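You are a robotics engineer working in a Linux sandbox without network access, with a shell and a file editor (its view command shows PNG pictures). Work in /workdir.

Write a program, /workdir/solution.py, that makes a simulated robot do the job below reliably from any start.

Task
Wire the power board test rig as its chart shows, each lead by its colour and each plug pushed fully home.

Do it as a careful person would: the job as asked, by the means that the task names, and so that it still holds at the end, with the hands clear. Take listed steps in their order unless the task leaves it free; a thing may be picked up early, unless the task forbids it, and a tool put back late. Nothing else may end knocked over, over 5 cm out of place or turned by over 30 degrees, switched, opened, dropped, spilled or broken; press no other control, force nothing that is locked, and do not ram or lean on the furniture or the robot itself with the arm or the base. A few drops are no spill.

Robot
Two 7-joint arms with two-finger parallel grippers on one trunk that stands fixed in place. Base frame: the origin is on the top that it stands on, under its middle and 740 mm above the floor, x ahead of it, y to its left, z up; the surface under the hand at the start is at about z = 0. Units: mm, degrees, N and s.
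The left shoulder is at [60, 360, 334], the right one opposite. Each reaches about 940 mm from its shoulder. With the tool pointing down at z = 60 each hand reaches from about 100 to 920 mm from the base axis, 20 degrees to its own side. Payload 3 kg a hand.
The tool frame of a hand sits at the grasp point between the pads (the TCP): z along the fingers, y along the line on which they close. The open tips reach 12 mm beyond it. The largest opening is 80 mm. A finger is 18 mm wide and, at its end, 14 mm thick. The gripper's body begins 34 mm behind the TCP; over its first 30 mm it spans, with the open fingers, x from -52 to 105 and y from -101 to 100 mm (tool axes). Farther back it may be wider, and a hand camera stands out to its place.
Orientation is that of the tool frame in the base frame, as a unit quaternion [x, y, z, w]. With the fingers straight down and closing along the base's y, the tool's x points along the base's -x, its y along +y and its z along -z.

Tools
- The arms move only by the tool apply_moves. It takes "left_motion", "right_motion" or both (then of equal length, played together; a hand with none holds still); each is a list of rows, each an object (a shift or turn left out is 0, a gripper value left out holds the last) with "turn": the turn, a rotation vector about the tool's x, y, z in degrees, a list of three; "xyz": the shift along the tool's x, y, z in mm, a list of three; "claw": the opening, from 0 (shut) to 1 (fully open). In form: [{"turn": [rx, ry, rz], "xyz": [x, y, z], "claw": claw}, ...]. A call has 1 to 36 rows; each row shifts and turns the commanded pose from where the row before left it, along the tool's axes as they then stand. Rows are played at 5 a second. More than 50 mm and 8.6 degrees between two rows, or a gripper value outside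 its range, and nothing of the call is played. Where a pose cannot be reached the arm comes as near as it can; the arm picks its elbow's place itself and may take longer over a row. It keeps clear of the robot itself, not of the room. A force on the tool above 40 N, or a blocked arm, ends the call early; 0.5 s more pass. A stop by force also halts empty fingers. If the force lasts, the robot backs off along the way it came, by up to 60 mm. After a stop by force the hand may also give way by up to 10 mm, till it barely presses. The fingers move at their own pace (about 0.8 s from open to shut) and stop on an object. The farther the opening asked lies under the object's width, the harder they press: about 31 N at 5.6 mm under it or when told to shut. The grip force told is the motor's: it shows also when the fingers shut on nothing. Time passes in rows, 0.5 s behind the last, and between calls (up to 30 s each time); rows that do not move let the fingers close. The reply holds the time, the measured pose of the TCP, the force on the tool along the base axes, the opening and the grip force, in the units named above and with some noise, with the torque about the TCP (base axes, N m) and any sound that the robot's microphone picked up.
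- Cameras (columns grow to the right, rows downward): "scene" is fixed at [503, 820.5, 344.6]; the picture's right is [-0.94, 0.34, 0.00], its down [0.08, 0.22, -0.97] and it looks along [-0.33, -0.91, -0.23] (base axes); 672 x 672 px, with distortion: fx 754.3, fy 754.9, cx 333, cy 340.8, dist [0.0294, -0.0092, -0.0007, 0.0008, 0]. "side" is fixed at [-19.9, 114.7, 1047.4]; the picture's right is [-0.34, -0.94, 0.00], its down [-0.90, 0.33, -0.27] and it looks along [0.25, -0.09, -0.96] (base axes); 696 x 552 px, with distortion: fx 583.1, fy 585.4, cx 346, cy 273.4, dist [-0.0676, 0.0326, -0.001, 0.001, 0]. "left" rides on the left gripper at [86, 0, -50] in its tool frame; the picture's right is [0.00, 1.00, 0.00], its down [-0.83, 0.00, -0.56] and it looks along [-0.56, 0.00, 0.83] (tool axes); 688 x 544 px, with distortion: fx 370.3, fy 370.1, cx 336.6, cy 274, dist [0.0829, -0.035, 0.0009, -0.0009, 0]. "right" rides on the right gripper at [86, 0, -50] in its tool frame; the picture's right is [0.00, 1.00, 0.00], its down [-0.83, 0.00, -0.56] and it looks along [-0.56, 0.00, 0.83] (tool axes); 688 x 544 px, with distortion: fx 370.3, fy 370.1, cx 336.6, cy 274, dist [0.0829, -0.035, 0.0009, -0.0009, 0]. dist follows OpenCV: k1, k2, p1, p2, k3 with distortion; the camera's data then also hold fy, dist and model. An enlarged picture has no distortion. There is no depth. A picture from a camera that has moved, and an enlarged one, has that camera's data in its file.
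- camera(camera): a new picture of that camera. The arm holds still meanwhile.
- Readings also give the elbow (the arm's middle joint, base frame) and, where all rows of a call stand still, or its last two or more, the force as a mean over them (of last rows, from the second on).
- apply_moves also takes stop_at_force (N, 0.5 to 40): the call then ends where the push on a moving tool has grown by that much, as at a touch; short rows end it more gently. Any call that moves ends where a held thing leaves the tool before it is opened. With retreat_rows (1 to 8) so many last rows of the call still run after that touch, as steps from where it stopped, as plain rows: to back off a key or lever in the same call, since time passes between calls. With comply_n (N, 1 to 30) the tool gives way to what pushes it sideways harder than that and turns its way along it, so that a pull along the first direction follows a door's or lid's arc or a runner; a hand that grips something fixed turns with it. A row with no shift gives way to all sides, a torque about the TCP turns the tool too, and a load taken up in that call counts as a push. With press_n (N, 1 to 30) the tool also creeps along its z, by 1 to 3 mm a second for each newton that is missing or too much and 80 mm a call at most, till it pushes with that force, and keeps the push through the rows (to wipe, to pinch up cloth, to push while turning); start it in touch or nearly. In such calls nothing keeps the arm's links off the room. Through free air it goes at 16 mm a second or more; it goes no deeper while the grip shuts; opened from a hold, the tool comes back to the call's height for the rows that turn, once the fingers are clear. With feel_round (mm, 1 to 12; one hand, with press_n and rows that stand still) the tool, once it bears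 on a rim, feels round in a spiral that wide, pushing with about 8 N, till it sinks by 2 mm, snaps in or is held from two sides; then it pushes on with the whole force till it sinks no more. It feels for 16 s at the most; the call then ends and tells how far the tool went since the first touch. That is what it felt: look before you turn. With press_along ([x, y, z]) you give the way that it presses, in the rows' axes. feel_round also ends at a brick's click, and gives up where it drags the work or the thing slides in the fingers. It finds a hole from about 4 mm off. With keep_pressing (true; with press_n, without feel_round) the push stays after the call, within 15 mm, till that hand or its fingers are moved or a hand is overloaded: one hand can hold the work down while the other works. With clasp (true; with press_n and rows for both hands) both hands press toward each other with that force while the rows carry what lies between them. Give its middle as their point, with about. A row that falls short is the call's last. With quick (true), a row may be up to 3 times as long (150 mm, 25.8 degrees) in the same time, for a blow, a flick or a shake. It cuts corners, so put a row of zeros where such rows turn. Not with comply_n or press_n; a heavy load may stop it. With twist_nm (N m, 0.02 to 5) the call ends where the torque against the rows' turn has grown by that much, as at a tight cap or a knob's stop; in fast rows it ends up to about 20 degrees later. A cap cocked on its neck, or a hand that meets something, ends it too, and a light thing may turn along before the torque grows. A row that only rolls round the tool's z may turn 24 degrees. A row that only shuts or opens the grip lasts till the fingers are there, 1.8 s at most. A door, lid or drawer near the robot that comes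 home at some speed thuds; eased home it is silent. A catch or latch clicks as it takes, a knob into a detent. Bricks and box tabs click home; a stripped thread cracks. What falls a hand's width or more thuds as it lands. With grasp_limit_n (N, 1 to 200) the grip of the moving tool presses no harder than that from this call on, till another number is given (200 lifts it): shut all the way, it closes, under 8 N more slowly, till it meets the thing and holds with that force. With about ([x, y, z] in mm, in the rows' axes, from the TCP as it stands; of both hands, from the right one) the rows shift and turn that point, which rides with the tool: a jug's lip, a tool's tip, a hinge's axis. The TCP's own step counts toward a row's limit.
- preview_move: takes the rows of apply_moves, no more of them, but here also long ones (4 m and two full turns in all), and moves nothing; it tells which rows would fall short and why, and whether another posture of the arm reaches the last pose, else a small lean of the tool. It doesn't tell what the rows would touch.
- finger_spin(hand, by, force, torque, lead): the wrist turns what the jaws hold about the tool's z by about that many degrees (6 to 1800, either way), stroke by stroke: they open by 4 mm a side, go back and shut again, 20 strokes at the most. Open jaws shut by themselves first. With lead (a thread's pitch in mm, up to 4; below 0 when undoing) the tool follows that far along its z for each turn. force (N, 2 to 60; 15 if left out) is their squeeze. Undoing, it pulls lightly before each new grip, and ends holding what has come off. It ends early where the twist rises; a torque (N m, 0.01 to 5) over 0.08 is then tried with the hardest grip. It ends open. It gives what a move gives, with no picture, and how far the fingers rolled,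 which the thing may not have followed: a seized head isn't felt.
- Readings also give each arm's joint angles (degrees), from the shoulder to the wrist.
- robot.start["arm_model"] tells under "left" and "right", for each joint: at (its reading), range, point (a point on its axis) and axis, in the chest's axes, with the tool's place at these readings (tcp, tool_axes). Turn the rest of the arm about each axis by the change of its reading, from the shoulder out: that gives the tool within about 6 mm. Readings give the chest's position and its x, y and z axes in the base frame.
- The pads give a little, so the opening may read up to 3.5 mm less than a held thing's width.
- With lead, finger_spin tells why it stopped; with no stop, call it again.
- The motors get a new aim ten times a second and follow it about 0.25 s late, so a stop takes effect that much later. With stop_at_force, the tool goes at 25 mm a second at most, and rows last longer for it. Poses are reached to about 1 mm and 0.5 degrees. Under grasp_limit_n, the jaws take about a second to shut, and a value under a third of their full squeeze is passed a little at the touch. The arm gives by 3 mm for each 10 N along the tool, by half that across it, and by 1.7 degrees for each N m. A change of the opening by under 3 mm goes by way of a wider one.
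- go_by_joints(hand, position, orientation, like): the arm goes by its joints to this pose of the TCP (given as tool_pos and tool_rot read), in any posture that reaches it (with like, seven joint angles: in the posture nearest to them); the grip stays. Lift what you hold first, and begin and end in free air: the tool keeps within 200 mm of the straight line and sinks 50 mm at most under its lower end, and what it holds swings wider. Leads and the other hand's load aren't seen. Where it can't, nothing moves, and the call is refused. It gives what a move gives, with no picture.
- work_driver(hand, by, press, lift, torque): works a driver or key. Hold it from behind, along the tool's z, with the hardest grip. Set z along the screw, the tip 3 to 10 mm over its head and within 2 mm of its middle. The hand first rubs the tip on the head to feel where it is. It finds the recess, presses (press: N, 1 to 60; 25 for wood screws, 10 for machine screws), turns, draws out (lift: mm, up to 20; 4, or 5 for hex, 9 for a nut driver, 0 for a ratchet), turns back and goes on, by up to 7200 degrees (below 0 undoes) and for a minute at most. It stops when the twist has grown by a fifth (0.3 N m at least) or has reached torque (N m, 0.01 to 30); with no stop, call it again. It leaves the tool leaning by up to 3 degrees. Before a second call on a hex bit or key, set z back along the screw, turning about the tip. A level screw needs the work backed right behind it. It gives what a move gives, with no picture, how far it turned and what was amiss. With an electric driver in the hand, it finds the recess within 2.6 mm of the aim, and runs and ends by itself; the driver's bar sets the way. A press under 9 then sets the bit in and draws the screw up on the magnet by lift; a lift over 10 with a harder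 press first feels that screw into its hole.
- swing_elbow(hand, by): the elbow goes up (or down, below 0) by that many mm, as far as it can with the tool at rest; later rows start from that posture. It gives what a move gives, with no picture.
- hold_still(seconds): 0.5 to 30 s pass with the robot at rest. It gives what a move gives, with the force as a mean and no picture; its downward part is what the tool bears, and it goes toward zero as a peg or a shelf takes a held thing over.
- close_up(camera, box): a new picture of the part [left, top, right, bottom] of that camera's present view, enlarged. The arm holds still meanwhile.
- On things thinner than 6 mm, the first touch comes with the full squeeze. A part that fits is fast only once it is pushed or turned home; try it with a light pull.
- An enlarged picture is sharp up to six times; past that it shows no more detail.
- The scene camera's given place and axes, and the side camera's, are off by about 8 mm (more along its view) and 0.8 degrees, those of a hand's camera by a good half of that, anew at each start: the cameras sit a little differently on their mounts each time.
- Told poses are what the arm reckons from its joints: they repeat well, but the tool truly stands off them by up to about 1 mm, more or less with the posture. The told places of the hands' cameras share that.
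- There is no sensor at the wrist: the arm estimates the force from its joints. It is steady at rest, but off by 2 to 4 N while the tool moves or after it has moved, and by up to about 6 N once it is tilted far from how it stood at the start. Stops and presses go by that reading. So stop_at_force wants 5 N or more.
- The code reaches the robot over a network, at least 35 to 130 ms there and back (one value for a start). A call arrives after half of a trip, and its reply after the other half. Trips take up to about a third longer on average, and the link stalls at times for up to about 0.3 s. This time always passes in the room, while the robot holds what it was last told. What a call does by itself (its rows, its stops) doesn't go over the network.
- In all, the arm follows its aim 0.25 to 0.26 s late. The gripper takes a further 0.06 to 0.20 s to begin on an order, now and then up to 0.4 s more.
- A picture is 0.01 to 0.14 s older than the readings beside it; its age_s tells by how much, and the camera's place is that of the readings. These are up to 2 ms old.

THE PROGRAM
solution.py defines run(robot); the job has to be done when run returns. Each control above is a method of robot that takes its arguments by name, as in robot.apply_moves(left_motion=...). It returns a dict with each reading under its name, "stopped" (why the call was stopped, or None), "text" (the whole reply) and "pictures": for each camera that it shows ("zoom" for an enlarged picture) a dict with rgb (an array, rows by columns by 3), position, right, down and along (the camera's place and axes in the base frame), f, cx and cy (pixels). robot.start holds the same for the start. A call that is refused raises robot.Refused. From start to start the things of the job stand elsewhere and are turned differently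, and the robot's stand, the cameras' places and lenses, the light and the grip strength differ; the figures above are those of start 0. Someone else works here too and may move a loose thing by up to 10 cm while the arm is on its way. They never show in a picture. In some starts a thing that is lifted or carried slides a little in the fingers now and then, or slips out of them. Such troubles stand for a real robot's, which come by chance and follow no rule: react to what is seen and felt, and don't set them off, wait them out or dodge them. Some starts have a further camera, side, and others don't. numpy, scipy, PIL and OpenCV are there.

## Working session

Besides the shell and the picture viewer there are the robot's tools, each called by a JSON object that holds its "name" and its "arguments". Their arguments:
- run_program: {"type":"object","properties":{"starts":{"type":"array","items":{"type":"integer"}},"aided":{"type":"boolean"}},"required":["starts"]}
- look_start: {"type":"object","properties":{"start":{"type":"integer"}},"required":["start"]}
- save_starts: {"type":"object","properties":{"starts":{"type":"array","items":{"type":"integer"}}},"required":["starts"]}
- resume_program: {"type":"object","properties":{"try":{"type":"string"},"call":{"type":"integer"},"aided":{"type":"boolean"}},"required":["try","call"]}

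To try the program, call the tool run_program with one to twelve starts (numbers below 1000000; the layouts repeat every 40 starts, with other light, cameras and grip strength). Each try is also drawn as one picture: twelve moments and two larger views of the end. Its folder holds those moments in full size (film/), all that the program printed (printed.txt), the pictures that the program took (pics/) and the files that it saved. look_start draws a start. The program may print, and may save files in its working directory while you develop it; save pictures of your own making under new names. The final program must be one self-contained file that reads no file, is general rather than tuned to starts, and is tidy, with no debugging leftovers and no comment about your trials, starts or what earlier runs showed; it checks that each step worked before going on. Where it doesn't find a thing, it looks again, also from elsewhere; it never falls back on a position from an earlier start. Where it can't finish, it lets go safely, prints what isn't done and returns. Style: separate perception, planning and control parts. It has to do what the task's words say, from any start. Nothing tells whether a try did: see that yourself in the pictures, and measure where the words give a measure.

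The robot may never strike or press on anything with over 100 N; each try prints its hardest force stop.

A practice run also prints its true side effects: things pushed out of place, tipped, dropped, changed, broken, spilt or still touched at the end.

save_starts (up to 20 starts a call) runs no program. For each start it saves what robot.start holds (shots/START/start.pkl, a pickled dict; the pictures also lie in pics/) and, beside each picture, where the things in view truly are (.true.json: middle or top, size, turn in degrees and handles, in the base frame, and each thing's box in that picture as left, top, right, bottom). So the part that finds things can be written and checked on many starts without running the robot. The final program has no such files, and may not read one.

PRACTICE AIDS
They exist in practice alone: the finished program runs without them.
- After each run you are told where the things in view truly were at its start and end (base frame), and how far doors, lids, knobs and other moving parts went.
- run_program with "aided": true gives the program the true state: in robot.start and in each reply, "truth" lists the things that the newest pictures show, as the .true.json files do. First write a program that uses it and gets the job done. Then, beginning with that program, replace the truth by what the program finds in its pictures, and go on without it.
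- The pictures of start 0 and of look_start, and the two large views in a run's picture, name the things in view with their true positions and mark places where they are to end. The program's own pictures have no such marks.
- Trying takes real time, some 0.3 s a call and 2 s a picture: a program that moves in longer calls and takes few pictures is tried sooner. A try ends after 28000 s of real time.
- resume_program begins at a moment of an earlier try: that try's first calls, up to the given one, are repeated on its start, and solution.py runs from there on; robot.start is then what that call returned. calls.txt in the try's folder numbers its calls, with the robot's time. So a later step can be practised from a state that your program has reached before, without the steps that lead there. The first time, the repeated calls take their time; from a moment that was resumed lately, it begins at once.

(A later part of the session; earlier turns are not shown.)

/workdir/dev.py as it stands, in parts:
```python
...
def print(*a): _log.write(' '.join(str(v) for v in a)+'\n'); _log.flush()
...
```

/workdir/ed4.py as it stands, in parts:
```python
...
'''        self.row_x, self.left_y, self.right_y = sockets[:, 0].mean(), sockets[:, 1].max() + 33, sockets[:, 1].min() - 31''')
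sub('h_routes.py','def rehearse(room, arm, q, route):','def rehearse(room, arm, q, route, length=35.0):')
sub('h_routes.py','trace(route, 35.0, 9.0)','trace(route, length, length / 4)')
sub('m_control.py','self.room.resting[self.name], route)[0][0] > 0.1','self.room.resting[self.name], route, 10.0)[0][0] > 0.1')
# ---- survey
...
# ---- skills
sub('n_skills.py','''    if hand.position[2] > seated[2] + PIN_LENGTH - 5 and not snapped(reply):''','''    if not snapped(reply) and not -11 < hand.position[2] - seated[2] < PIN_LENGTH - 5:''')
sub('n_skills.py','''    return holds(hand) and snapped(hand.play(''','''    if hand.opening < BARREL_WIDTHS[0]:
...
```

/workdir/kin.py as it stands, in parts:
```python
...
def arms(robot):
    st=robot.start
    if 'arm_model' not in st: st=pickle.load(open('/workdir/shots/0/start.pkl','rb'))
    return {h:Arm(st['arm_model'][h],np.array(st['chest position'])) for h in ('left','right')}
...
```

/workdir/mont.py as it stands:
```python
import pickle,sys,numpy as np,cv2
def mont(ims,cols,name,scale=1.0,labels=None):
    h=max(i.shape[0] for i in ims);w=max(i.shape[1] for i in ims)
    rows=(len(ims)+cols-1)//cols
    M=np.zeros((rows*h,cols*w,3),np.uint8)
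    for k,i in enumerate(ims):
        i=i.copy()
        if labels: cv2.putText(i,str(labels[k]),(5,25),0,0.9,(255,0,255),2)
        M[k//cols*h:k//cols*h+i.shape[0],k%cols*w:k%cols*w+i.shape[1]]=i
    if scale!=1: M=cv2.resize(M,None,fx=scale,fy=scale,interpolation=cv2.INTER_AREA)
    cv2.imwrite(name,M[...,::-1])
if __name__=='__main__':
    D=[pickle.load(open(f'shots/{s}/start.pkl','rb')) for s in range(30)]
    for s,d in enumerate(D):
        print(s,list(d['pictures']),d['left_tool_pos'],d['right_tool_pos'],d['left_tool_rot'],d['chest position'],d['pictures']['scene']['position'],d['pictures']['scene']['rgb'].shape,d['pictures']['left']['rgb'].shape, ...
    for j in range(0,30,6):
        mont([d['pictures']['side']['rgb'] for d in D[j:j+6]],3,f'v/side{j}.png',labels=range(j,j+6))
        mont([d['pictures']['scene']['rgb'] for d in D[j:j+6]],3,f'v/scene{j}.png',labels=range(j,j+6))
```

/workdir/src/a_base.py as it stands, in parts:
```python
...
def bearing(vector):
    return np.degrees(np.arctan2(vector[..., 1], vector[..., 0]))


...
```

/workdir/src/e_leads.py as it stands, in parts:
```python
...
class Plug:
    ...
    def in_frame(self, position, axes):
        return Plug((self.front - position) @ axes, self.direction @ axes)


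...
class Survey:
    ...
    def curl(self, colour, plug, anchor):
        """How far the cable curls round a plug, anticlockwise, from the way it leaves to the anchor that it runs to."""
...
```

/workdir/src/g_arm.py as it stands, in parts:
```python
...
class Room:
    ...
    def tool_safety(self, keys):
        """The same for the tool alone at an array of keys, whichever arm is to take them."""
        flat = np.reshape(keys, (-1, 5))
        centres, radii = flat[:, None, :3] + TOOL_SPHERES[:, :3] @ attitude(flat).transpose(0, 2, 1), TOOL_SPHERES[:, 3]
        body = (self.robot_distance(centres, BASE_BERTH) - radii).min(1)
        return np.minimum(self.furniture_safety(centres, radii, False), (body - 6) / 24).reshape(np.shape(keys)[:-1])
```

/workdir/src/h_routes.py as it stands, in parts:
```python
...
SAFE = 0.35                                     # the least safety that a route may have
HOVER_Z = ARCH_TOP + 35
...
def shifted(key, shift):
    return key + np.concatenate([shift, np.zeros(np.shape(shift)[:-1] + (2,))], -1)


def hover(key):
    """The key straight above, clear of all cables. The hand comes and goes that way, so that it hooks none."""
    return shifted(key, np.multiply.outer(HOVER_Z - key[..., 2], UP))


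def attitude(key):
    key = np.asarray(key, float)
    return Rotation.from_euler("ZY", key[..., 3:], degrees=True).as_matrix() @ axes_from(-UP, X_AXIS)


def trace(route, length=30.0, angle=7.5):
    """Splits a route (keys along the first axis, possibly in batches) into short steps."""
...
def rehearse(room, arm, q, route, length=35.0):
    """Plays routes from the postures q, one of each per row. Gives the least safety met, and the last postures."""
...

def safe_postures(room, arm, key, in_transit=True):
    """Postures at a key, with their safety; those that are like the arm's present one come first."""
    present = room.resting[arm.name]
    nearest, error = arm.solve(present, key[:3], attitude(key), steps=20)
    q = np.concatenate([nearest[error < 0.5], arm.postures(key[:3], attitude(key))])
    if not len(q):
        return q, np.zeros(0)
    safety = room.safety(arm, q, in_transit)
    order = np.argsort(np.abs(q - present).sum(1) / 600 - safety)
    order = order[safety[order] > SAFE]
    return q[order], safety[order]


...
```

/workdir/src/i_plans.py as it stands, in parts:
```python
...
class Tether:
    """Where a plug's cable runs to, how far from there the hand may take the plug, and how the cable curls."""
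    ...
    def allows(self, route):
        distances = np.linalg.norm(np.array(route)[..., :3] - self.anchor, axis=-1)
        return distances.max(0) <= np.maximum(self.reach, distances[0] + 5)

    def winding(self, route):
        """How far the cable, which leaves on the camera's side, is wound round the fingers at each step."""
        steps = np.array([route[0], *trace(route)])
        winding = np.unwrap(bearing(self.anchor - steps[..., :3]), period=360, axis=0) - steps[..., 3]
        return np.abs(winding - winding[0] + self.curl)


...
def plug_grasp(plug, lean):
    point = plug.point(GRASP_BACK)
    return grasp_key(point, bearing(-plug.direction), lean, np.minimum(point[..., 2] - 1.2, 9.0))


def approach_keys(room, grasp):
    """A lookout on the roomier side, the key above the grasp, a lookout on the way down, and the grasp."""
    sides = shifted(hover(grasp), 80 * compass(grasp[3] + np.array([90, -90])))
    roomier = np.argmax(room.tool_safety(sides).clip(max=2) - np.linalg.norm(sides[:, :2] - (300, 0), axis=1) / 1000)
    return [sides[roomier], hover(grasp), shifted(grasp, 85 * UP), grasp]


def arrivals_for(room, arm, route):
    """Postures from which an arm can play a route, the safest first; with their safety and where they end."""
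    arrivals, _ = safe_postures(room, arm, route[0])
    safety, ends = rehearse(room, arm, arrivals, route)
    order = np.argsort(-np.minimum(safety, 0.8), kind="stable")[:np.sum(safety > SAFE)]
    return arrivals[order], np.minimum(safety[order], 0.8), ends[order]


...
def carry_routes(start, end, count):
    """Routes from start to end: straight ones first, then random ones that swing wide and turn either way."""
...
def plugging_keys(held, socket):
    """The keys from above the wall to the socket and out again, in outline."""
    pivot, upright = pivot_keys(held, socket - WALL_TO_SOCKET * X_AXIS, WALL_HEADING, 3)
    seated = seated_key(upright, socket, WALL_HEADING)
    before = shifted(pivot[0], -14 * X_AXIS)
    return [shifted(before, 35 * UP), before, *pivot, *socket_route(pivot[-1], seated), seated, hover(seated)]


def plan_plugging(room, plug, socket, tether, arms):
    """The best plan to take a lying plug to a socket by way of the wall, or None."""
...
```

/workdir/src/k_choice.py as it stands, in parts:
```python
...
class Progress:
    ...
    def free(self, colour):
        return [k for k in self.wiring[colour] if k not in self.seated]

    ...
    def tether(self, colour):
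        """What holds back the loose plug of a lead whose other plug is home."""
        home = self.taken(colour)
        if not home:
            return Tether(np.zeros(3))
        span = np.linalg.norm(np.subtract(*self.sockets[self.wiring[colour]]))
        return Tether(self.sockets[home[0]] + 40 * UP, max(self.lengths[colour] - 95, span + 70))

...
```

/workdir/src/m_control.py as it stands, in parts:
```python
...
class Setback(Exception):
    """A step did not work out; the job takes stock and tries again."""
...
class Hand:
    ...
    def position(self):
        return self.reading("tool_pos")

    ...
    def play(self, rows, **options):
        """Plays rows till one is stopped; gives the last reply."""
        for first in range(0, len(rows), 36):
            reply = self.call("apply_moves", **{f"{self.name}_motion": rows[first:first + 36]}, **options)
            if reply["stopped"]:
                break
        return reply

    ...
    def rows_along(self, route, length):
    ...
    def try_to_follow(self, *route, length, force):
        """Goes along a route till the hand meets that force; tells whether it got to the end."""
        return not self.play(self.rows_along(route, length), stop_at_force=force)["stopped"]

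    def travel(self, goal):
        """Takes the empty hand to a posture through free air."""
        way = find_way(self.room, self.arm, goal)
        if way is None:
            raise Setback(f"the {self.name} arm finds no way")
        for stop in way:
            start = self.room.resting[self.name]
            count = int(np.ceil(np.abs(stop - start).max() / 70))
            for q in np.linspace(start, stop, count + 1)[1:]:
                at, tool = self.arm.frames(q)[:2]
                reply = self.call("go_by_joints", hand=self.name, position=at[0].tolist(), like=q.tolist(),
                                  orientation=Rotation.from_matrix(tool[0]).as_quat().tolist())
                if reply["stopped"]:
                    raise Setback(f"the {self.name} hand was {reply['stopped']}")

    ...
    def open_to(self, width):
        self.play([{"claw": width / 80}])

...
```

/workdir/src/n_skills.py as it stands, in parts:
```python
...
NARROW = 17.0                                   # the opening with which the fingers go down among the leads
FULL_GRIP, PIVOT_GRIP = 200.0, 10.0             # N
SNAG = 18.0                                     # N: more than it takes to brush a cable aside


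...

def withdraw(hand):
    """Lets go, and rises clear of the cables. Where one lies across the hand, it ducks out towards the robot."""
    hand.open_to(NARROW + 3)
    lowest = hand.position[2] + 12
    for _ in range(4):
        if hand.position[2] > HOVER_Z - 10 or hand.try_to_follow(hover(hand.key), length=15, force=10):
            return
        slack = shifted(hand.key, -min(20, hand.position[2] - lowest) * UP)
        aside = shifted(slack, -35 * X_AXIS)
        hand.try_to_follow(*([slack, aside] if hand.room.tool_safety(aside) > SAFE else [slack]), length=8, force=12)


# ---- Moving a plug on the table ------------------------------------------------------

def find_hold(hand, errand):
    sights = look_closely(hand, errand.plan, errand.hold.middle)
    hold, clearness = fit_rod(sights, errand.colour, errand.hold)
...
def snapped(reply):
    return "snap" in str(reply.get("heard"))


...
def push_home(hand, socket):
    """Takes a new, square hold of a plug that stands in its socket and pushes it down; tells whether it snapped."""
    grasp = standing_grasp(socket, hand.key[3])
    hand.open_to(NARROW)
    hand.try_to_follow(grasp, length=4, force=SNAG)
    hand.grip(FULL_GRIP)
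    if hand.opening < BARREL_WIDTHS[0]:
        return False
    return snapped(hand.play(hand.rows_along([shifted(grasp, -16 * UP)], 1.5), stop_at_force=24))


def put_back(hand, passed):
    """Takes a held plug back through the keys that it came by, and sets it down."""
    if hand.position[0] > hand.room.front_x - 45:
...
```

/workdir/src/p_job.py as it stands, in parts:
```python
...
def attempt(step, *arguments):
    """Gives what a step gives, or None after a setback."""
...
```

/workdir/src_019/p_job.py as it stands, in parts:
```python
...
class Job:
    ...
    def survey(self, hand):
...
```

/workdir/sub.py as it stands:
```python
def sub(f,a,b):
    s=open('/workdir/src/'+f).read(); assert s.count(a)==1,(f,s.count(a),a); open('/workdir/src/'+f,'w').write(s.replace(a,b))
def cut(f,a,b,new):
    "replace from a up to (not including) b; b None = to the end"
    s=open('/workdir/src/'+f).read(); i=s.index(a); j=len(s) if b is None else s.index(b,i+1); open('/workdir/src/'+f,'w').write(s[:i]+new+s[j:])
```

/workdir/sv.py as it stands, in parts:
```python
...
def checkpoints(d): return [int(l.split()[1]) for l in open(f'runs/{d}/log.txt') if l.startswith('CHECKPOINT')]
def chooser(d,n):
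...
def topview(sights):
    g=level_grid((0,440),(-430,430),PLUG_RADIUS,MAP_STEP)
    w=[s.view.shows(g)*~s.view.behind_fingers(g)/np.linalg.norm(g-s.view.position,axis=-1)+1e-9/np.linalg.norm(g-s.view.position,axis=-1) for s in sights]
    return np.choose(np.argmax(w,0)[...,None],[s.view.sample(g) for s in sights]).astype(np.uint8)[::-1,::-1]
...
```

View /workdir/v/a.png

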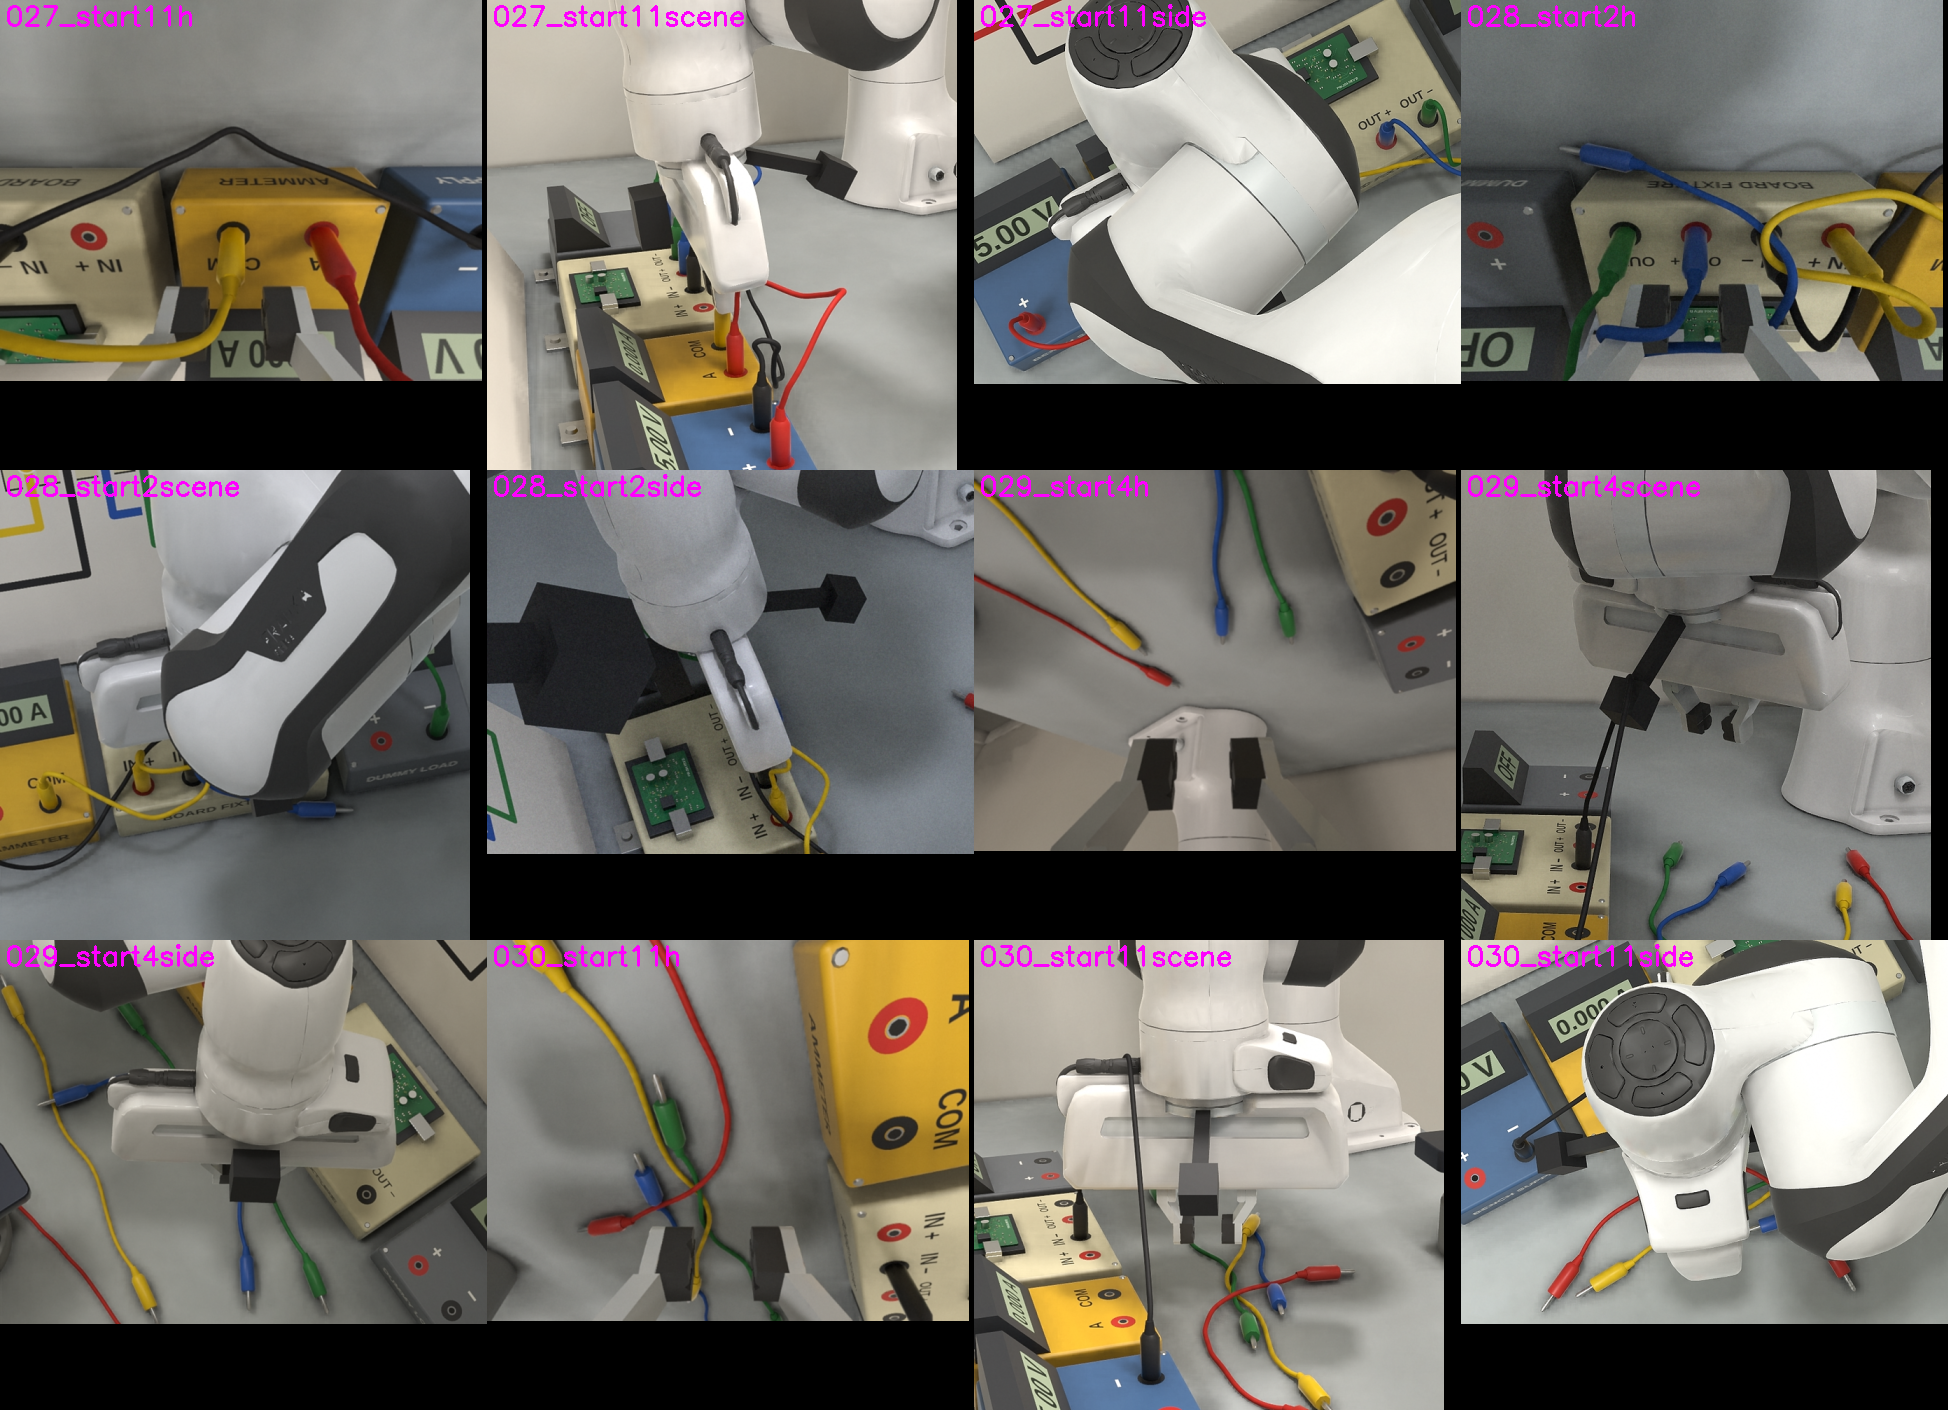

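```bash
cd /workdir; cat sub.py; ls -d runs/02[5-9]* runs/03*; ls -l --time-style=full-iso runs/02[5-9]*/film.png runs/03*/film.png | awk '{print $7,$9}'; ls runs/024_start11/state*.pkl runs/024_start2/state*.pkl runs/024_start4/state1*.pkl runs/024_start20/state3*.pkl runs/024_start10/state[45]*.pkl | xargs -n1 basename | tr '\n' ' '
```

```text
def sub(f,a,b):
    s=open('/workdir/src/'+f).read(); assert s.count(a)==1,(f,s.count(a),a); open('/workdir/src/'+f,'w').write(s.replace(a,b))
def cut(f,a,b,new):
    "replace from a up to (not including) b; b None = to the end"
    s=open('/workdir/src/'+f).read(); i=s.index(a); j=len(s) if b is None else s.index(b,i+1); open('/workdir/src/'+f,'w').write(s[:i]+new+s[j:])
runs/025_start20
runs/026_start10
runs/027_start11
runs/028_start2
runs/029_start4
runs/030_start11
00:00:00.000000000 runs/025_start20/film.png
00:00:00.000000000 runs/026_start10/film.png
00:00:00.000000000 runs/027_start11/film.png
00:00:00.000000000 runs/028_start2/film.png
00:00:00.000000000 runs/029_start4/film.png
00:00:00.000000000 runs/030_start11/film.png
state412.pkl state431.pkl state466.pkl state489.pkl state524.pkl state552.pkl state588.pkl state59.pkl state114.pkl state141.pkl state177.pkl state212.pkl state246.pkl state25.pkl state267.pkl state301.pkl state336.pkl state371.pkl state407.pkl state432.pkl state454.pkl state489.pkl state58.pkl state92.pkl state114.pkl state137.pkl state176.pkl state198.pkl state233.pkl state25.pkl state253.pkl state288.pkl state309.pkl state346.pkl state367.pkl state418.pkl state446.pkl state469.pkl state507.pkl state546.pkl state58.pkl state585.pkl state620.pkl state80.pkl state323.pkl state345.pkl state1014.pkl state1034.pkl state1073.pkl state109.pkl state1094.pkl state1115.pkl state131.pkl state157.pkl state189.pkl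 
```

```bash
cd /workdir && cp -r src src_024 && cat > ed5.py <<'E'
from sub import *
cut('n_skills.py','def withdraw(hand):','# ---- Moving a plug on the table','''def withdraw(hand):
    """Lets go, and rises clear of the cables. Where one lies across the hand, it tries one way out after another."""
    def rise(force):
        return hand.position[2] > HOVER_Z - 10 or hand.try_to_follow(hover(hand.key), length=15, force=force)

    hand.open_to(NARROW + 3)
    for way_out in WAYS_OUT:
        if rise(TUG):
            return
        for change in way_out:
            hand.nudge(np.array(change, float), TUG)
    if not rise(TUG) and not rise(35):
        raise Setback(f"the {hand.name} hand is caught")


''')
sub('n_skills.py','''SNAG = 18.0                                     # N: more than it takes to brush a cable aside
''','''TUG, SNAG = 9.0, 18.0                           # N: a cable drawn taut; more than it takes to brush one aside

# Changes of the hand's key that shed a cable. All cables end in the row of sockets, ahead of the robot.
SINK, EASE = (0, 0, -200, 0, 0), (0, 0, -30, 0, 0)
DUCK, GO_BACK = [SINK, (-85, 0, 0, 0, 0), SINK, (-45, 0, 0, 0, 0)], [EASE, (70, 0, 0, 0, 0)]
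WAYS_OUT = [DUCK, GO_BACK, GO_BACK, [EASE, (0, 0, 0, 70, 0)], [EASE, (0, 0, 0, -140, 0)], [EASE, (0, 0, 0, 70, -35)],
            [EASE, (0, 0, 0, 0, 70)], [EASE, (0, 70, 0, 0, -35)], [EASE, (0, -140, 0, 0, 0)], DUCK, GO_BACK, GO_BACK]
''')
sub('m_control.py','''    def travel(self, goal):''','''    def nudge(self, change, force):
        """Changes the hand's key, as far as there is room and till it meets that force."""
        steps = roomy_steps(self.room, self.arm, self.key, change)
        if steps:
            self.try_to_follow(steps[-1], length=10, force=force)

    def travel(self, goal):''')
sub('h_routes.py','''def safe_postures(''','''def roomy_steps(room, arm, start, change):
    """The steps of a change of key that an arm has room for from where it is, with its fingers clear of the ground."""
    def headroom(key):
        return key[2] - (25 if key[0] < room.front_x - 28 else PANEL_Z + 27)

    steps, q = [start], room.resting[arm.name]
    needed = min(SAFE, room.safety(arm, q)[0] - 0.05)
    for key in trace([start, start + change], 5.0, 4.0):
        safety, q = rehearse(room, arm, q, [steps[-1], key])
        if safety[0] < needed or headroom(key) < min(0, headroom(start) - 0.1):
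            break
        steps.append(key)
    return steps[1:]


def safe_postures(''')
E
python3 ed5.py; cat > e4.py <<'E'
def run(robot):
    job=Job(robot); _J.append(job)
    p=robot.start['left_tool_pos'],robot.start['right_tool_pos']
    hand=min(job.hands.values(),key=lambda h:h.position[2]); x,y,z=hand.position
    run,n={(245,142):('024_start20',345),(285,-290):('024_start10',524),(358,67):('024_start11',407),(307,-82):('024_start2',418),(215,-110):('024_start4',157),(284,67):('024_start11',114)}[min([(245,142),(285,-290),(358,67),(307,-82),(215,-110),(284,67)],key=lambda k:abs(k[0]-x)+abs(k[1]-y))]
    st=pickle.load(open(f'/workdir/runs/{run}/state{n}.pkl','rb'))
    vars(job.room).update({k:v for k,v in st.pop('_room').items() if k!='resting'})
    if x>job.room.front_x:
        hand.nudge(np.array(SINK,float),TUG); hand.nudge(np.array([20.,0,0,0,0]),TUG)
    attempt(withdraw,hand)
    builtins.print('\n'.join(l.split(' q ')[0][2:]+l.split(']')[2][:30]+(' STOP' if 'stopped' in l else '')+(' POP' if 'pop' in l else '') if l.startswith('  #') else l for l in open('log.txt').read().replace("{'stop_at_force': 9.0}",'').split('\n')))
E
./mk.sh e4.py
```

```text
(no output)
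```

{"name": "resume_program", "arguments": {"try": "024_start11", "call": 118}}

```text
start 11: the program ran to its end; ended at 233 s after 6 calls; force stops 0; side effects: none; picture: runs/031_start11/film.png
truly, at the start (base frame, mm): red test lead middle [175.0, 169.0, 2.0]; red banana plug middle [222.0, 314.0, 6.0], turned -23.0 degrees; red banana plug middle [128.0, 25.0, 6.0], turned -23.0 degrees; yellow test lead middle [239.0, 37.0, 4.0]; yellow banana plug middle [244.0, 187.0, 6.0], turned -6.0 degrees; yellow banana plug middle [191.0, -103.0, 9.0], turned -150.0 degrees; black test lead middle [293.0, -17.0, 2.0]; black banana plug middle [279.0, 190.0, 6.0], turned 1.0 degrees; black banana plug middle [307.0, -223.0, 6.0], turned 1.0 degrees; blue test lead middle [191.0, -103.0, 2.0]; blue banana plug middle [221.0, 46.0, 6.0], turned -16.0 degrees; blue banana plug middle [163.0, -253.0, 6.0], turned -16.0 degrees; green test lead middle [248.0, -62.0, 3.0]; green banana plug middle [265.0, 87.0, 6.0], turned -44.0 degrees; green banana plug middle [252.0, -214.0, 6.0], turned -9.0 degrees; wiring chart middle [593.0, -6.0, 133.0], turned -92.0 degrees
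truly, at the end (base frame, mm): red test lead middle [266.0, 86.0, 5.0]; red banana plug middle [256.0, 219.0, 6.0], turned 19.0 degrees; red banana plug middle [162.0, 12.0, 6.0], turned -176.0 degrees; yellow test lead middle [239.0, 37.0, 4.0]; yellow banana plug middle [244.0, 187.0, 6.0], turned -3.0 degrees; yellow banana plug middle [191.0, -103.0, 9.0], turned -142.0 degrees; black test lead middle [318.0, 63.0, 131.0]; black banana plug middle [358.0, 188.0, 50.0], turned -175.0 degrees; black banana plug middle [358.0, -43.0, 50.0], turned 41.0 degrees; blue test lead middle [191.0, -103.0, 2.0]; blue banana plug middle [221.0, 46.0, 6.0], turned -9.0 degrees; blue banana plug middle [163.0, -253.0, 6.0], turned -16.0 degrees; green test lead middle [247.0, -62.0, 3.0]; green banana plug middle [258.0, 89.0, 6.0], turned -23.0 degrees; green banana plug middle [252.0, -213.0, 6.0], turned -11.0 degrees; brass thumb nut middle [192.0, 365.0, 6.0], turned -90.0 degrees
#1 apply r 1  [283.6, 67.2, 86.9] F [0.0, 3.7, -6.3
#2 apply r 10  [283.1, 66.1, 90.1] F [1.2, 3.4, -6.9 STOP
#3 apply r 7  [283.7, 66.5, 27.5] F [-1.9, 2.2, 0.6
#4 apply r 9  [198.8, 66.2, 28.4] F [-0.5, 0.9, -0.4
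#5 apply r 5  [153.3, 66.1, 28.3] F [0.6, 1.8, 1.0
#6 apply r 14  [154.2, 66.8, 224.8] F [-1.1, 1.3, -0.6
```

{"name": "resume_program", "arguments": {"try": "024_start2", "call": 422}}

```text
start 2: the program ran to its end; ended at 880 s after 12 calls; force stops 0; side effects: none; picture: runs/032_start2/film.png
truly, at the start (base frame, mm): red test lead middle [46.0, 53.0, 2.0]; red banana plug middle [-6.0, 195.0, 6.0], turned 17.0 degrees; red banana plug middle [93.0, -91.0, 9.0], turned 159.0 degrees; yellow test lead middle [120.0, -13.0, 2.0]; yellow banana plug middle [150.0, 136.0, 6.0], turned -12.0 degrees; yellow banana plug middle [85.0, -160.0, 6.0], turned -15.0 degrees; black test lead middle [245.0, 15.0, 2.0]; black banana plug middle [233.0, 222.0, 6.0], turned 1.0 degrees; black banana plug middle [257.0, -192.0, 6.0], turned 1.0 degrees; blue test lead middle [128.0, -76.0, 3.0]; blue banana plug middle [89.0, 71.0, 6.0], turned 5.0 degrees; blue banana plug middle [165.0, -223.0, 6.0], turned 11.0 degrees; green test lead middle [207.0, -158.0, 2.0]; green banana plug middle [214.0, -7.0, 6.0], turned -8.0 degrees; green banana plug middle [200.0, -310.0, 6.0], turned -8.0 degrees; wiring chart middle [545.0, 37.0, 133.0], turned -91.0 degrees
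truly, at the end (base frame, mm): red test lead middle [47.0, 54.0, 2.0]; red banana plug middle [-6.0, 195.0, 6.0], turned 15.0 degrees; red banana plug middle [117.0, -81.0, 6.0], turned 29.0 degrees; yellow test lead middle [290.0, 0.0, 79.0]; yellow banana plug middle [308.0, 66.0, 49.0], turned -179.0 degrees; yellow banana plug middle [308.0, -5.0, 49.0], turned 46.0 degrees; black test lead middle [290.0, 70.0, 65.0]; black banana plug middle [308.0, 188.0, 49.0], turned -179.0 degrees; black banana plug middle [308.0, -43.0, 50.0], turned 0.0 degrees; blue test lead middle [289.0, -90.0, 72.0]; blue banana plug middle [308.0, -81.0, 50.0], turned -152.0 degrees; blue banana plug middle [254.0, -51.0, 15.0], turned -7.0 degrees; green test lead middle [332.0, -172.0, 120.0]; green banana plug middle [308.0, -119.0, 49.0], turned 179.0 degrees; green banana plug middle [308.0, -234.0, 49.0], turned -90.0 degrees; wiring chart middle [545.0, 37.0, 133.0], turned -91.0 degrees
#1 apply r 2  [307.2, -81.8, 75.0] F [-1.1, 1.6, 0.5
#2 apply r 2  [326.5, -82.2, 74.6] F [-4.1, 1.6, -1.0
#3 apply r 1  [326.4, -82.1, 74.7] F [-3.6, 1.0, -0.8
#4 apply r 11  [326.1, -81.3, 123.4] F [-2.3, 3.3, -5.4 STOP
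#5 apply r 5  [326.7, -82.1, 74.4] F [-1.1, 1.8, -0.5
#6 apply r 9  [242.6, -81.7, 74.2] F [3.6, 2.3, -1.2
#7 apply r 5  [243.1, -80.2, 41.5] F [2.7, 2.3, 4.5 STOP
#8 apply r 5  [227.9, -78.8, 43.9] F [4.5, 2.9, -0.4 STOP
#9 apply r 13  [227.8, -79.2, 109.1] F [5.9, 3.3, -5.3 STOP
#10 apply r 3  [226.1, -79.8, 80.1] F [-0.4, 0.6, -2.2
#11 apply r 8  [296.5, -80.3, 79.6] F [-3.6, 0.4, -1.7
#12 apply r 10  [295.6, -80.0, 226.2] F [-2.3, 1.4, -3.6
```

{"name": "resume_program", "arguments": {"try": "024_start11", "call": 411}}

```text
start 11: the program ran to its end; ended at 819 s after 4 calls; force stops 0; side effects: none; picture: runs/033_start11/film.png
truly, at the start (base frame, mm): red test lead middle [175.0, 169.0, 2.0]; red banana plug middle [222.0, 314.0, 6.0], turned -23.0 degrees; red banana plug middle [128.0, 25.0, 6.0], turned -23.0 degrees; yellow test lead middle [239.0, 37.0, 4.0]; yellow banana plug middle [244.0, 187.0, 6.0], turned -6.0 degrees; yellow banana plug middle [191.0, -103.0, 9.0], turned -150.0 degrees; black test lead middle [293.0, -17.0, 2.0]; black banana plug middle [279.0, 190.0, 6.0], turned 1.0 degrees; black banana plug middle [307.0, -223.0, 6.0], turned 1.0 degrees; blue test lead middle [191.0, -103.0, 2.0]; blue banana plug middle [221.0, 46.0, 6.0], turned -16.0 degrees; blue banana plug middle [163.0, -253.0, 6.0], turned -16.0 degrees; green test lead middle [248.0, -62.0, 3.0]; green banana plug middle [265.0, 87.0, 6.0], turned -44.0 degrees; green banana plug middle [252.0, -214.0, 6.0], turned -9.0 degrees; wiring chart middle [593.0, -6.0, 133.0], turned -92.0 degrees
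truly, at the end (base frame, mm): red test lead middle [334.0, 180.0, 114.0]; red banana plug middle [358.0, 232.0, 49.0], turned 90.0 degrees; red banana plug middle [358.0, 110.0, 49.0], turned -1.0 degrees; yellow test lead middle [335.0, -39.0, 71.0]; yellow banana plug middle [358.0, 66.0, 50.0], turned 178.0 degrees; yellow banana plug middle [297.0, -168.0, 13.0], turned -39.0 degrees; black test lead middle [335.0, 81.0, 59.0]; black banana plug middle [358.0, 188.0, 50.0], turned -173.0 degrees; black banana plug middle [358.0, -43.0, 50.0], turned 34.0 degrees; blue test lead middle [318.0, -140.0, 105.0]; blue banana plug middle [358.0, -81.0, 49.0], turned -180.0 degrees; blue banana plug middle [358.0, -190.0, 49.0], turned 46.0 degrees; green test lead middle [335.0, -164.0, 66.0]; green banana plug middle [358.0, -119.0, 49.0], turned 133.0 degrees; green banana plug middle [358.0, -234.0, 49.0], turned 0.0 degrees; wiring chart middle [593.0, -6.0, 133.0], turned -92.0 degrees
#1 apply r 2  [358.8, 66.9, 73.6] F [0.5, 2.8, 1.5
#2 apply r 2  [378.4, 66.6, 72.8] F [-0.4, 3.0, 0.3
#3 apply r 1  [378.3, 66.7, 72.9] F [-0.9, 3.0, 0.6
#4 apply r 11  [379.0, 66.3, 226.0] F [0.2, 2.1, 1.9
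```

{"name": "resume_program", "arguments": {"try": "024_start10", "call": 530}}

```text
start 10: the program ran to its end; ended at 1086 s after 5 calls; force stops 0; side effects: blue test lead is still touched; picture: runs/034_start10/film.png
truly, at the start (base frame, mm): red test lead middle [176.0, -60.0, 4.0]; red banana plug middle [181.0, 89.0, 6.0], turned 5.0 degrees; red banana plug middle [157.0, -210.0, 6.0], turned -12.0 degrees; yellow test lead middle [235.0, -50.0, 2.0]; yellow banana plug middle [229.0, 102.0, 6.0], turned -2.0 degrees; yellow banana plug middle [242.0, -202.0, 6.0], turned -3.0 degrees; black test lead middle [299.0, -86.0, 2.0]; black banana plug middle [296.0, 120.0, 6.0], turned -2.0 degrees; black banana plug middle [301.0, -293.0, 6.0], turned -2.0 degrees; blue test lead middle [180.0, -161.0, 2.0]; blue banana plug middle [147.0, -12.0, 6.0], turned 11.0 degrees; blue banana plug middle [205.0, -310.0, 6.0], turned 5.0 degrees; green test lead middle [259.0, -183.0, 2.0]; green banana plug middle [265.0, -31.0, 6.0], turned -7.0 degrees; green banana plug middle [254.0, -335.0, 6.0], turned -7.0 degrees; wiring chart middle [587.0, -121.0, 133.0], turned -92.0 degrees
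truly, at the end (base frame, mm): red test lead middle [326.0, 63.0, 116.0]; red banana plug middle [358.0, 132.0, 49.0], turned 180.0 degrees; red banana plug middle [358.0, 10.0, 49.0], turned 46.0 degrees; yellow test lead middle [343.0, -46.0, 75.0]; yellow banana plug middle [358.0, -34.0, 49.0], turned 135.0 degrees; yellow banana plug middle [358.0, -105.0, 52.0], turned 0.0 degrees; black test lead middle [363.0, -47.0, 79.0]; black banana plug middle [358.0, 88.0, 49.0], turned -174.0 degrees; black banana plug middle [358.0, -143.0, 50.0], turned 11.0 degrees; blue test lead middle [287.0, -281.0, 173.0]; blue banana plug middle [201.0, -270.0, 166.0], turned -60.0 degrees; blue banana plug middle [357.0, -290.0, 49.0], turned 2.0 degrees; green test lead middle [355.0, -284.0, 129.0]; green banana plug middle [358.0, -334.0, 50.0], turned 130.0 degrees; green banana plug middle [358.0, -219.0, 49.0], turned 3.0 degrees; wiring chart middle [587.0, -121.0, 133.0], turned -92.0 degrees
#1 apply l 1  [285.6, -290.5, 86.8] F [1.3, -1.2, -1.5
#2 apply l 10  [286.2, -290.4, 97.9] F [1.9, 0.6, -4.0 STOP
#3 apply l 7  [285.5, -290.5, 29.4] F [-0.1, 1.2, -0.1
#4 apply l 4  [250.9, -290.2, 29.8] F [0.5, -0.9, -2.0
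#5 apply l 14  [251.3, -290.6, 224.7] F [2.7, -1.3, -6.9
```

{"name": "resume_program", "arguments": {"try": "024_start20", "call": 355}}

```text
start 20: the program ran to its end; ended at 762 s after 13 calls; force stops 0; side effects: none; picture: runs/035_start20/film.png
truly, at the start (base frame, mm): red test lead middle [119.0, 54.0, 2.0]; red banana plug middle [101.0, 205.0, 6.0], turned 2.0 degrees; red banana plug middle [138.0, -97.0, 6.0], turned 2.0 degrees; yellow test lead middle [226.0, -12.0, 2.0]; yellow banana plug middle [270.0, 134.0, 6.0], turned -22.0 degrees; yellow banana plug middle [182.0, -157.0, 6.0], turned -21.0 degrees; black test lead middle [309.0, 19.0, 2.0]; black banana plug middle [309.0, 225.0, 6.0], turned -3.0 degrees; black banana plug middle [309.0, -188.0, 6.0], turned -2.0 degrees; blue test lead middle [265.0, -209.0, 2.0]; blue banana plug middle [225.0, -63.0, 6.0], turned 7.0 degrees; blue banana plug middle [322.0, -350.0, 6.0], turned 19.0 degrees; green test lead middle [277.0, -113.0, 2.0]; green banana plug middle [280.0, 39.0, 6.0], turned -5.0 degrees; green banana plug middle [274.0, -265.0, 6.0], turned -157.0 degrees; wiring chart middle [603.0, 41.0, 133.0], turned -90.0 degrees
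truly, at the end (base frame, mm): red test lead middle [321.0, 164.0, 111.0]; red banana plug middle [358.0, 232.0, 50.0], turned 174.0 degrees; red banana plug middle [358.0, 110.0, 50.0], turned 9.0 degrees; yellow test lead middle [362.0, 66.0, 89.0]; yellow banana plug middle [358.0, 66.0, 49.0], turned -145.0 degrees; yellow banana plug middle [358.0, -5.0, 49.0], turned -2.0 degrees; black test lead middle [295.0, -4.0, 2.0]; black banana plug middle [248.0, 196.0, 6.0], turned 6.0 degrees; black banana plug middle [309.0, -206.0, 6.0], turned -13.0 degrees; blue test lead middle [378.0, -138.0, 123.0]; blue banana plug middle [358.0, -81.0, 49.0], turned -180.0 degrees; blue banana plug middle [358.0, -190.0, 49.0], turned -1.0 degrees; green test lead middle [386.0, -184.0, 99.0]; green banana plug middle [358.0, -119.0, 49.0], turned -179.0 degrees; green banana plug middle [358.0, -234.0, 49.0], turned -45.0 degrees; wiring chart middle [603.0, 41.0, 133.0], turned -90.0 degrees
#1 apply r 1  [244.9, 141.7, 114.3] F [7.4, 2.3, -2.0
#2 apply r 8  [249.7, 140.8, 121.6] F [5.7, 2.5, -2.8 STOP
#3 apply r 10  [248.0, 141.7, 28.7] F [1.0, 1.3, 0.7
#4 apply r 9  [238.2, 142.7, 30.5] F [4.4, 0.9, 2.8 STOP
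#5 apply r 1  [238.7, 142.2, 24.9] F [6.7, 1.5, 5.6
#6 apply r 5  [234.8, 144.0, 29.2] F [8.8, -0.2, 5.5 STOP
#7 apply r 14  [237.7, 142.6, 96.8] F [6.5, 2.3, -0.4 STOP
#8 apply r 3  [235.1, 143.0, 67.2] F [2.4, 0.9, 0.1
#9 apply r 8  [305.6, 143.0, 67.1] F [-2.9, -0.5, 1.8
#10 apply r 11  [306.7, 142.0, 163.7] F [1.8, -0.7, -4.7 STOP
#11 apply r 3  [305.6, 142.6, 135.1] F [-0.4, -1.4, 1.2
#12 apply r 7  [375.9, 142.3, 136.0] F [-1.8, -0.3, 1.9
#13 apply r 6  [375.4, 142.5, 225.0] F [-1.4, -0.6, -0.6
```

```bash
cd /workdir && cat > ed6.py <<'E'
from sub import *
cut('n_skills.py','def withdraw(hand):','# ---- Moving a plug on the table','''def withdraw(hand):
    """Lets go, and rises clear of the cables. Where one lies across the hand, it tries one way out after another."""
    def rise(force):
        return hand.nudge((0, 0, max(0.0, CLEAR_Z - hand.position[2]), 0, 0), force)

    hand.open_to(NARROW + 3)
    for way_out in WAYS_OUT:
        if rise(TUG):
            return
        for change in way_out:
            hand.nudge(change, TUG)
    if not rise(TUG) and not rise(35):
        raise Setback(f"the {hand.name} hand is caught")


''')
sub('n_skills.py','''
# Changes of the hand's key''','''CLEAR_Z = 340.0                                 # a cable that hangs on the hand is taut by this height

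# Changes of the hand's key''')
sub('m_control.py','''        """Changes the hand's key, as far as there is room and till it meets that force."""
        steps = roomy_steps(self.room, self.arm, self.key, change)
        if steps:
            self.try_to_follow(steps[-1], length=10, force=force)
''','''        """Changes the hand's key as far as there is room; tells whether it did so without meeting that force."""
        steps = roomy_steps(self.room, self.arm, self.key, np.array(change, float))
        return len(steps) < 2 or self.try_to_follow(steps[-1], length=12, force=force)
''')
sub('n_skills.py','''    if hand.opening < BARREL_WIDTHS[0]:
        return False
    return snapped(hand.play(hand.rows_along([shifted(grasp, -16 * UP)], 1.5), stop_at_force=24))
''','''    if hand.opening < BARREL_WIDTHS[0]:
        return False
    hand.try_to_follow(shifted(grasp, -16 * UP), length=1.5, force=24)
    hand.open_to(NARROW + 3)
    hand.nudge((20, 0, 0, 0, 0), TUG)           # behind the plug, so that its cable is not lifted by a pad
    return True
''')
E
python3 ed6.py; cat sv.py; cat > t9.py <<'E'
from load import *
d,n,colour=sys.argv[1],int(sys.argv[2]),sys.argv[3]
exec(open('sv.py').read().split('#SPLIT')[0]) if 0 else None
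E
```

```text
"offline: redo the choice made after a checkpoint:  sv.py RUN CHECKPOINT [v]"
from load import *
import re
def pk(f): return pickle.load(open(f,'rb'))
def dev_errand(e):
    return e and f"{e.kind} {e.plan.hand} m {e.merit:.2f}/{e.plan.merit:.2f} plug {e.plug.front[:2].round()} s {e.socket} at {e.plan.approach[-1].round()} to {e.plan.onward[-1].round()}"
def checkpoints(d): return [int(l.split()[1]) for l in open(f'runs/{d}/log.txt') if l.startswith('CHECKPOINT')]
def chooser(d,n):
    S=pk(f'runs/{d}/state{n}.pkl'); room=parked_room(); vars(room).update({k:v for k,v in S['_room'].items() if k!='resting'})
    pr=Progress(None,None); vars(pr).update(S['progress']); cams=[]; on=False
    for l in open(f'runs/{d}/log.txt'):
        if l.startswith('CHECKPOINT'): on=int(l.split()[1])==n
        if l.startswith('DO'): on=False
        m=re.match(r'  #(\d+) camera (left|right)',l)
        if m and on: cams.append((int(m[1]),m[2]))
    V=[View(pk(f'runs/{d}/p{k}.pkl')['pictures'][h],S['_hands'][h]['mount']) for k,h in cams]
    grid=level_grid((-70,room.front_x-2),(-470,450),PLUG_RADIUS,MAP_STEP)
    sights=[Sight(v,grid,room.solid_distance) for v in V]
    return Chooser(room,pr,Survey(sights)),sights
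def topview(sights):
    g=level_grid((0,440),(-430,430),PLUG_RADIUS,MAP_STEP)
    w=[s.view.shows(g)*~s.view.behind_fingers(g)/np.linalg.norm(g-s.view.position,axis=-1)+1e-9/np.linalg.norm(g-s.view.position,axis=-1) for s in sights]
    return np.choose(np.argmax(w,0)[...,None],[s.view.sample(g) for s in sights]).astype(np.uint8)[::-1,::-1]
if __name__=='__main__':
    from mont import mont
    d=sys.argv[1]; ims=[]; C=checkpoints(d); names=[]
    for n in map(int,sys.argv[2:]):
        n=max(c for c in C if c<=n); ch,sights=chooser(d,n); ims.append(topview(sights)); names.append(n)
        c=max(ch.loose,key=ch.urgency)
        print(n,c,*['(%d,%d,%d comfort %.2f hind %.2f)'%(*p.front[:2],bearing(p.direction),comfort(ch.room,p),ch.survey.hindrance(c,p.point(GRASP_BACK),bearing(p.direction))) for p in ch.loose[c]],'tether %.0f'%ch.progress.tether(c).reach)
        print('    P',dev_errand(ch.plugging(c))); print('    N',dev_errand(ch.next_errand()))
    mont(ims,2,'v/a.png',labels=names)
```

```bash
cd /workdir && cat > t9.py <<'E'
from sv import *
from mont import mont
ims=[];names=[]
for d,n,c in [('024_start4',785,'green'),('024_start4',932,'green'),('024_start4',1014,'green'),('024_start15',602,'black'),('024_start1',345,'red'),('024_start2',367,'blue')]:
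    n=max(k for k in checkpoints(d) if k<=n)
    ch,sights=chooser(d,n); ims.append(topview(sights)); names.append(f'{d} {n}'); room=ch.room
    for plug in ch.loose[c]:
      for k in ch.progress.free(c):
        t=ch.progress.tether(c); s=ch.progress.sockets[k]; t.curl=ch.survey.curl(c,plug,t.anchor)
        print(d,n,'plug',plug.front[:2].round(),int(bearing(plug.direction)),'sock',k,s.round(),'anchor',t.anchor.round(),'reach %.0f curl %.0f'%(t.reach,t.curl))
        grasp=plug_grasp(plug,0.0); lifted=shifted(grasp,LIFT); onward=plugging_keys(plug.in_frame(grasp[:3],attitude(grasp)),s)
        R=carry_routes(lifted,onward[0],90); W=t.winding(R); 
        print('   tool %.2f'%room.tool_safety(grasp),'allows',t.allows(R).sum(),'final windings',sorted(set(W[-1].round())),'turns',sorted(set((R[-1][:,3]-R[0][:,3]).round())))
        for arm in room.arms.values():
            a,sf,e=arrivals_for(room,arm,[*approach_keys(room,grasp),lifted]); print('   ',arm.name,len(a),'free plan',bool(plan_plugging(room,plug,s,Tether(t.anchor,np.inf,0.0),[arm])))
mont(ims,3,'v/a.png',labels=names)
E
rm -f v/a.png; python3 t9.py
```

```text
024_start4 785 plug [ 257. -183.] 110 sock 9 [ 307. -284.   42.] anchor [ 307. -169.   82.] reach 229 curl 102
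   tool -1.31 allows 90 final windings [np.float64(129.0), np.float64(231.0)] turns [np.float64(-110.0), np.float64(250.0)]
    left 0 free plan False
    right 0 free plan False
024_start4 932 plug [ 162. -139.] 90 sock 9 [ 307. -284.   42.] anchor [ 307. -169.   82.] reach 229 curl 84
   tool 1.19 allows 90 final windings [np.float64(235.0)] turns [np.float64(-90.0)]
    left 16 free plan False
    right 0 free plan False
024_start4 1014 plug [201. -98.] 59 sock 9 [ 307. -284.   42.] anchor [ 307. -169.   82.] reach 229 curl 93
   tool 1.17 allows 90 final windings [np.float64(235.0)] turns [np.float64(-60.0)]
    left 4 free plan False
    right 0 free plan False
024_start15 592 plug [ 302. -255.] -90 sock 5 [ 358. -143.   43.] anchor [359.  88.  83.] reach 336 curl -10
   tool -2.15 allows 77 final windings [np.float64(107.0)] turns [np.float64(90.0)]
    left 0 free plan False
    right 0 free plan False
024_start1 345 plug [190.   7.] -120 sock 2 [359.  60.  43.] anchor [360. 183.  83.] reach 230 curl -15
   tool 1.01 allows 84 final windings [np.float64(120.0), np.float64(240.0)] turns [np.float64(-240.0), np.float64(120.0)]
    left 25 free plan True
    right 17 free plan False
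024_start2 367 plug [171. 115.] 160 sock 6 [307. -81.  42.] anchor [0. 0. 0.] reach inf curl -129
   tool 1.37 allows 90 final windings [np.float64(17.0), np.float64(377.0)] turns [np.float64(-160.0), np.float64(200.0)]
    left 3 free plan False
    right 24 free plan True
024_start2 367 plug [171. 115.] 160 sock 8 [ 307. -190.   42.] anchor [0. 0. 0.] reach inf curl -129
   tool 1.37 allows 90 final windings [np.float64(37.0), np.float64(397.0)] turns [np.float64(-160.0), np.float64(200.0)]
    left 3 free plan False
    right 24 free plan False
024_start2 367 plug [ 251. -142.] -109 sock 6 [307. -81.  42.] anchor [0. 0. 0.] reach inf curl 84
   tool -1.86 allows 90 final windings [np.float64(20.0), np.float64(340.0)] turns [np.float64(-250.0), np.float64(110.0)]
    left 0 free plan False
    right 0 free plan False
024_start2 367 plug [ 251. -142.] -109 sock 8 [ 307. -190.   42.] anchor [0. 0. 0.] reach inf curl 84
   tool -1.86 allows 90 final windings [np.float64(40.0), np.float64(320.0)] turns [np.float64(-250.0), np.float64(110.0)]
    left 0 free plan False
    right 0 free plan False
```

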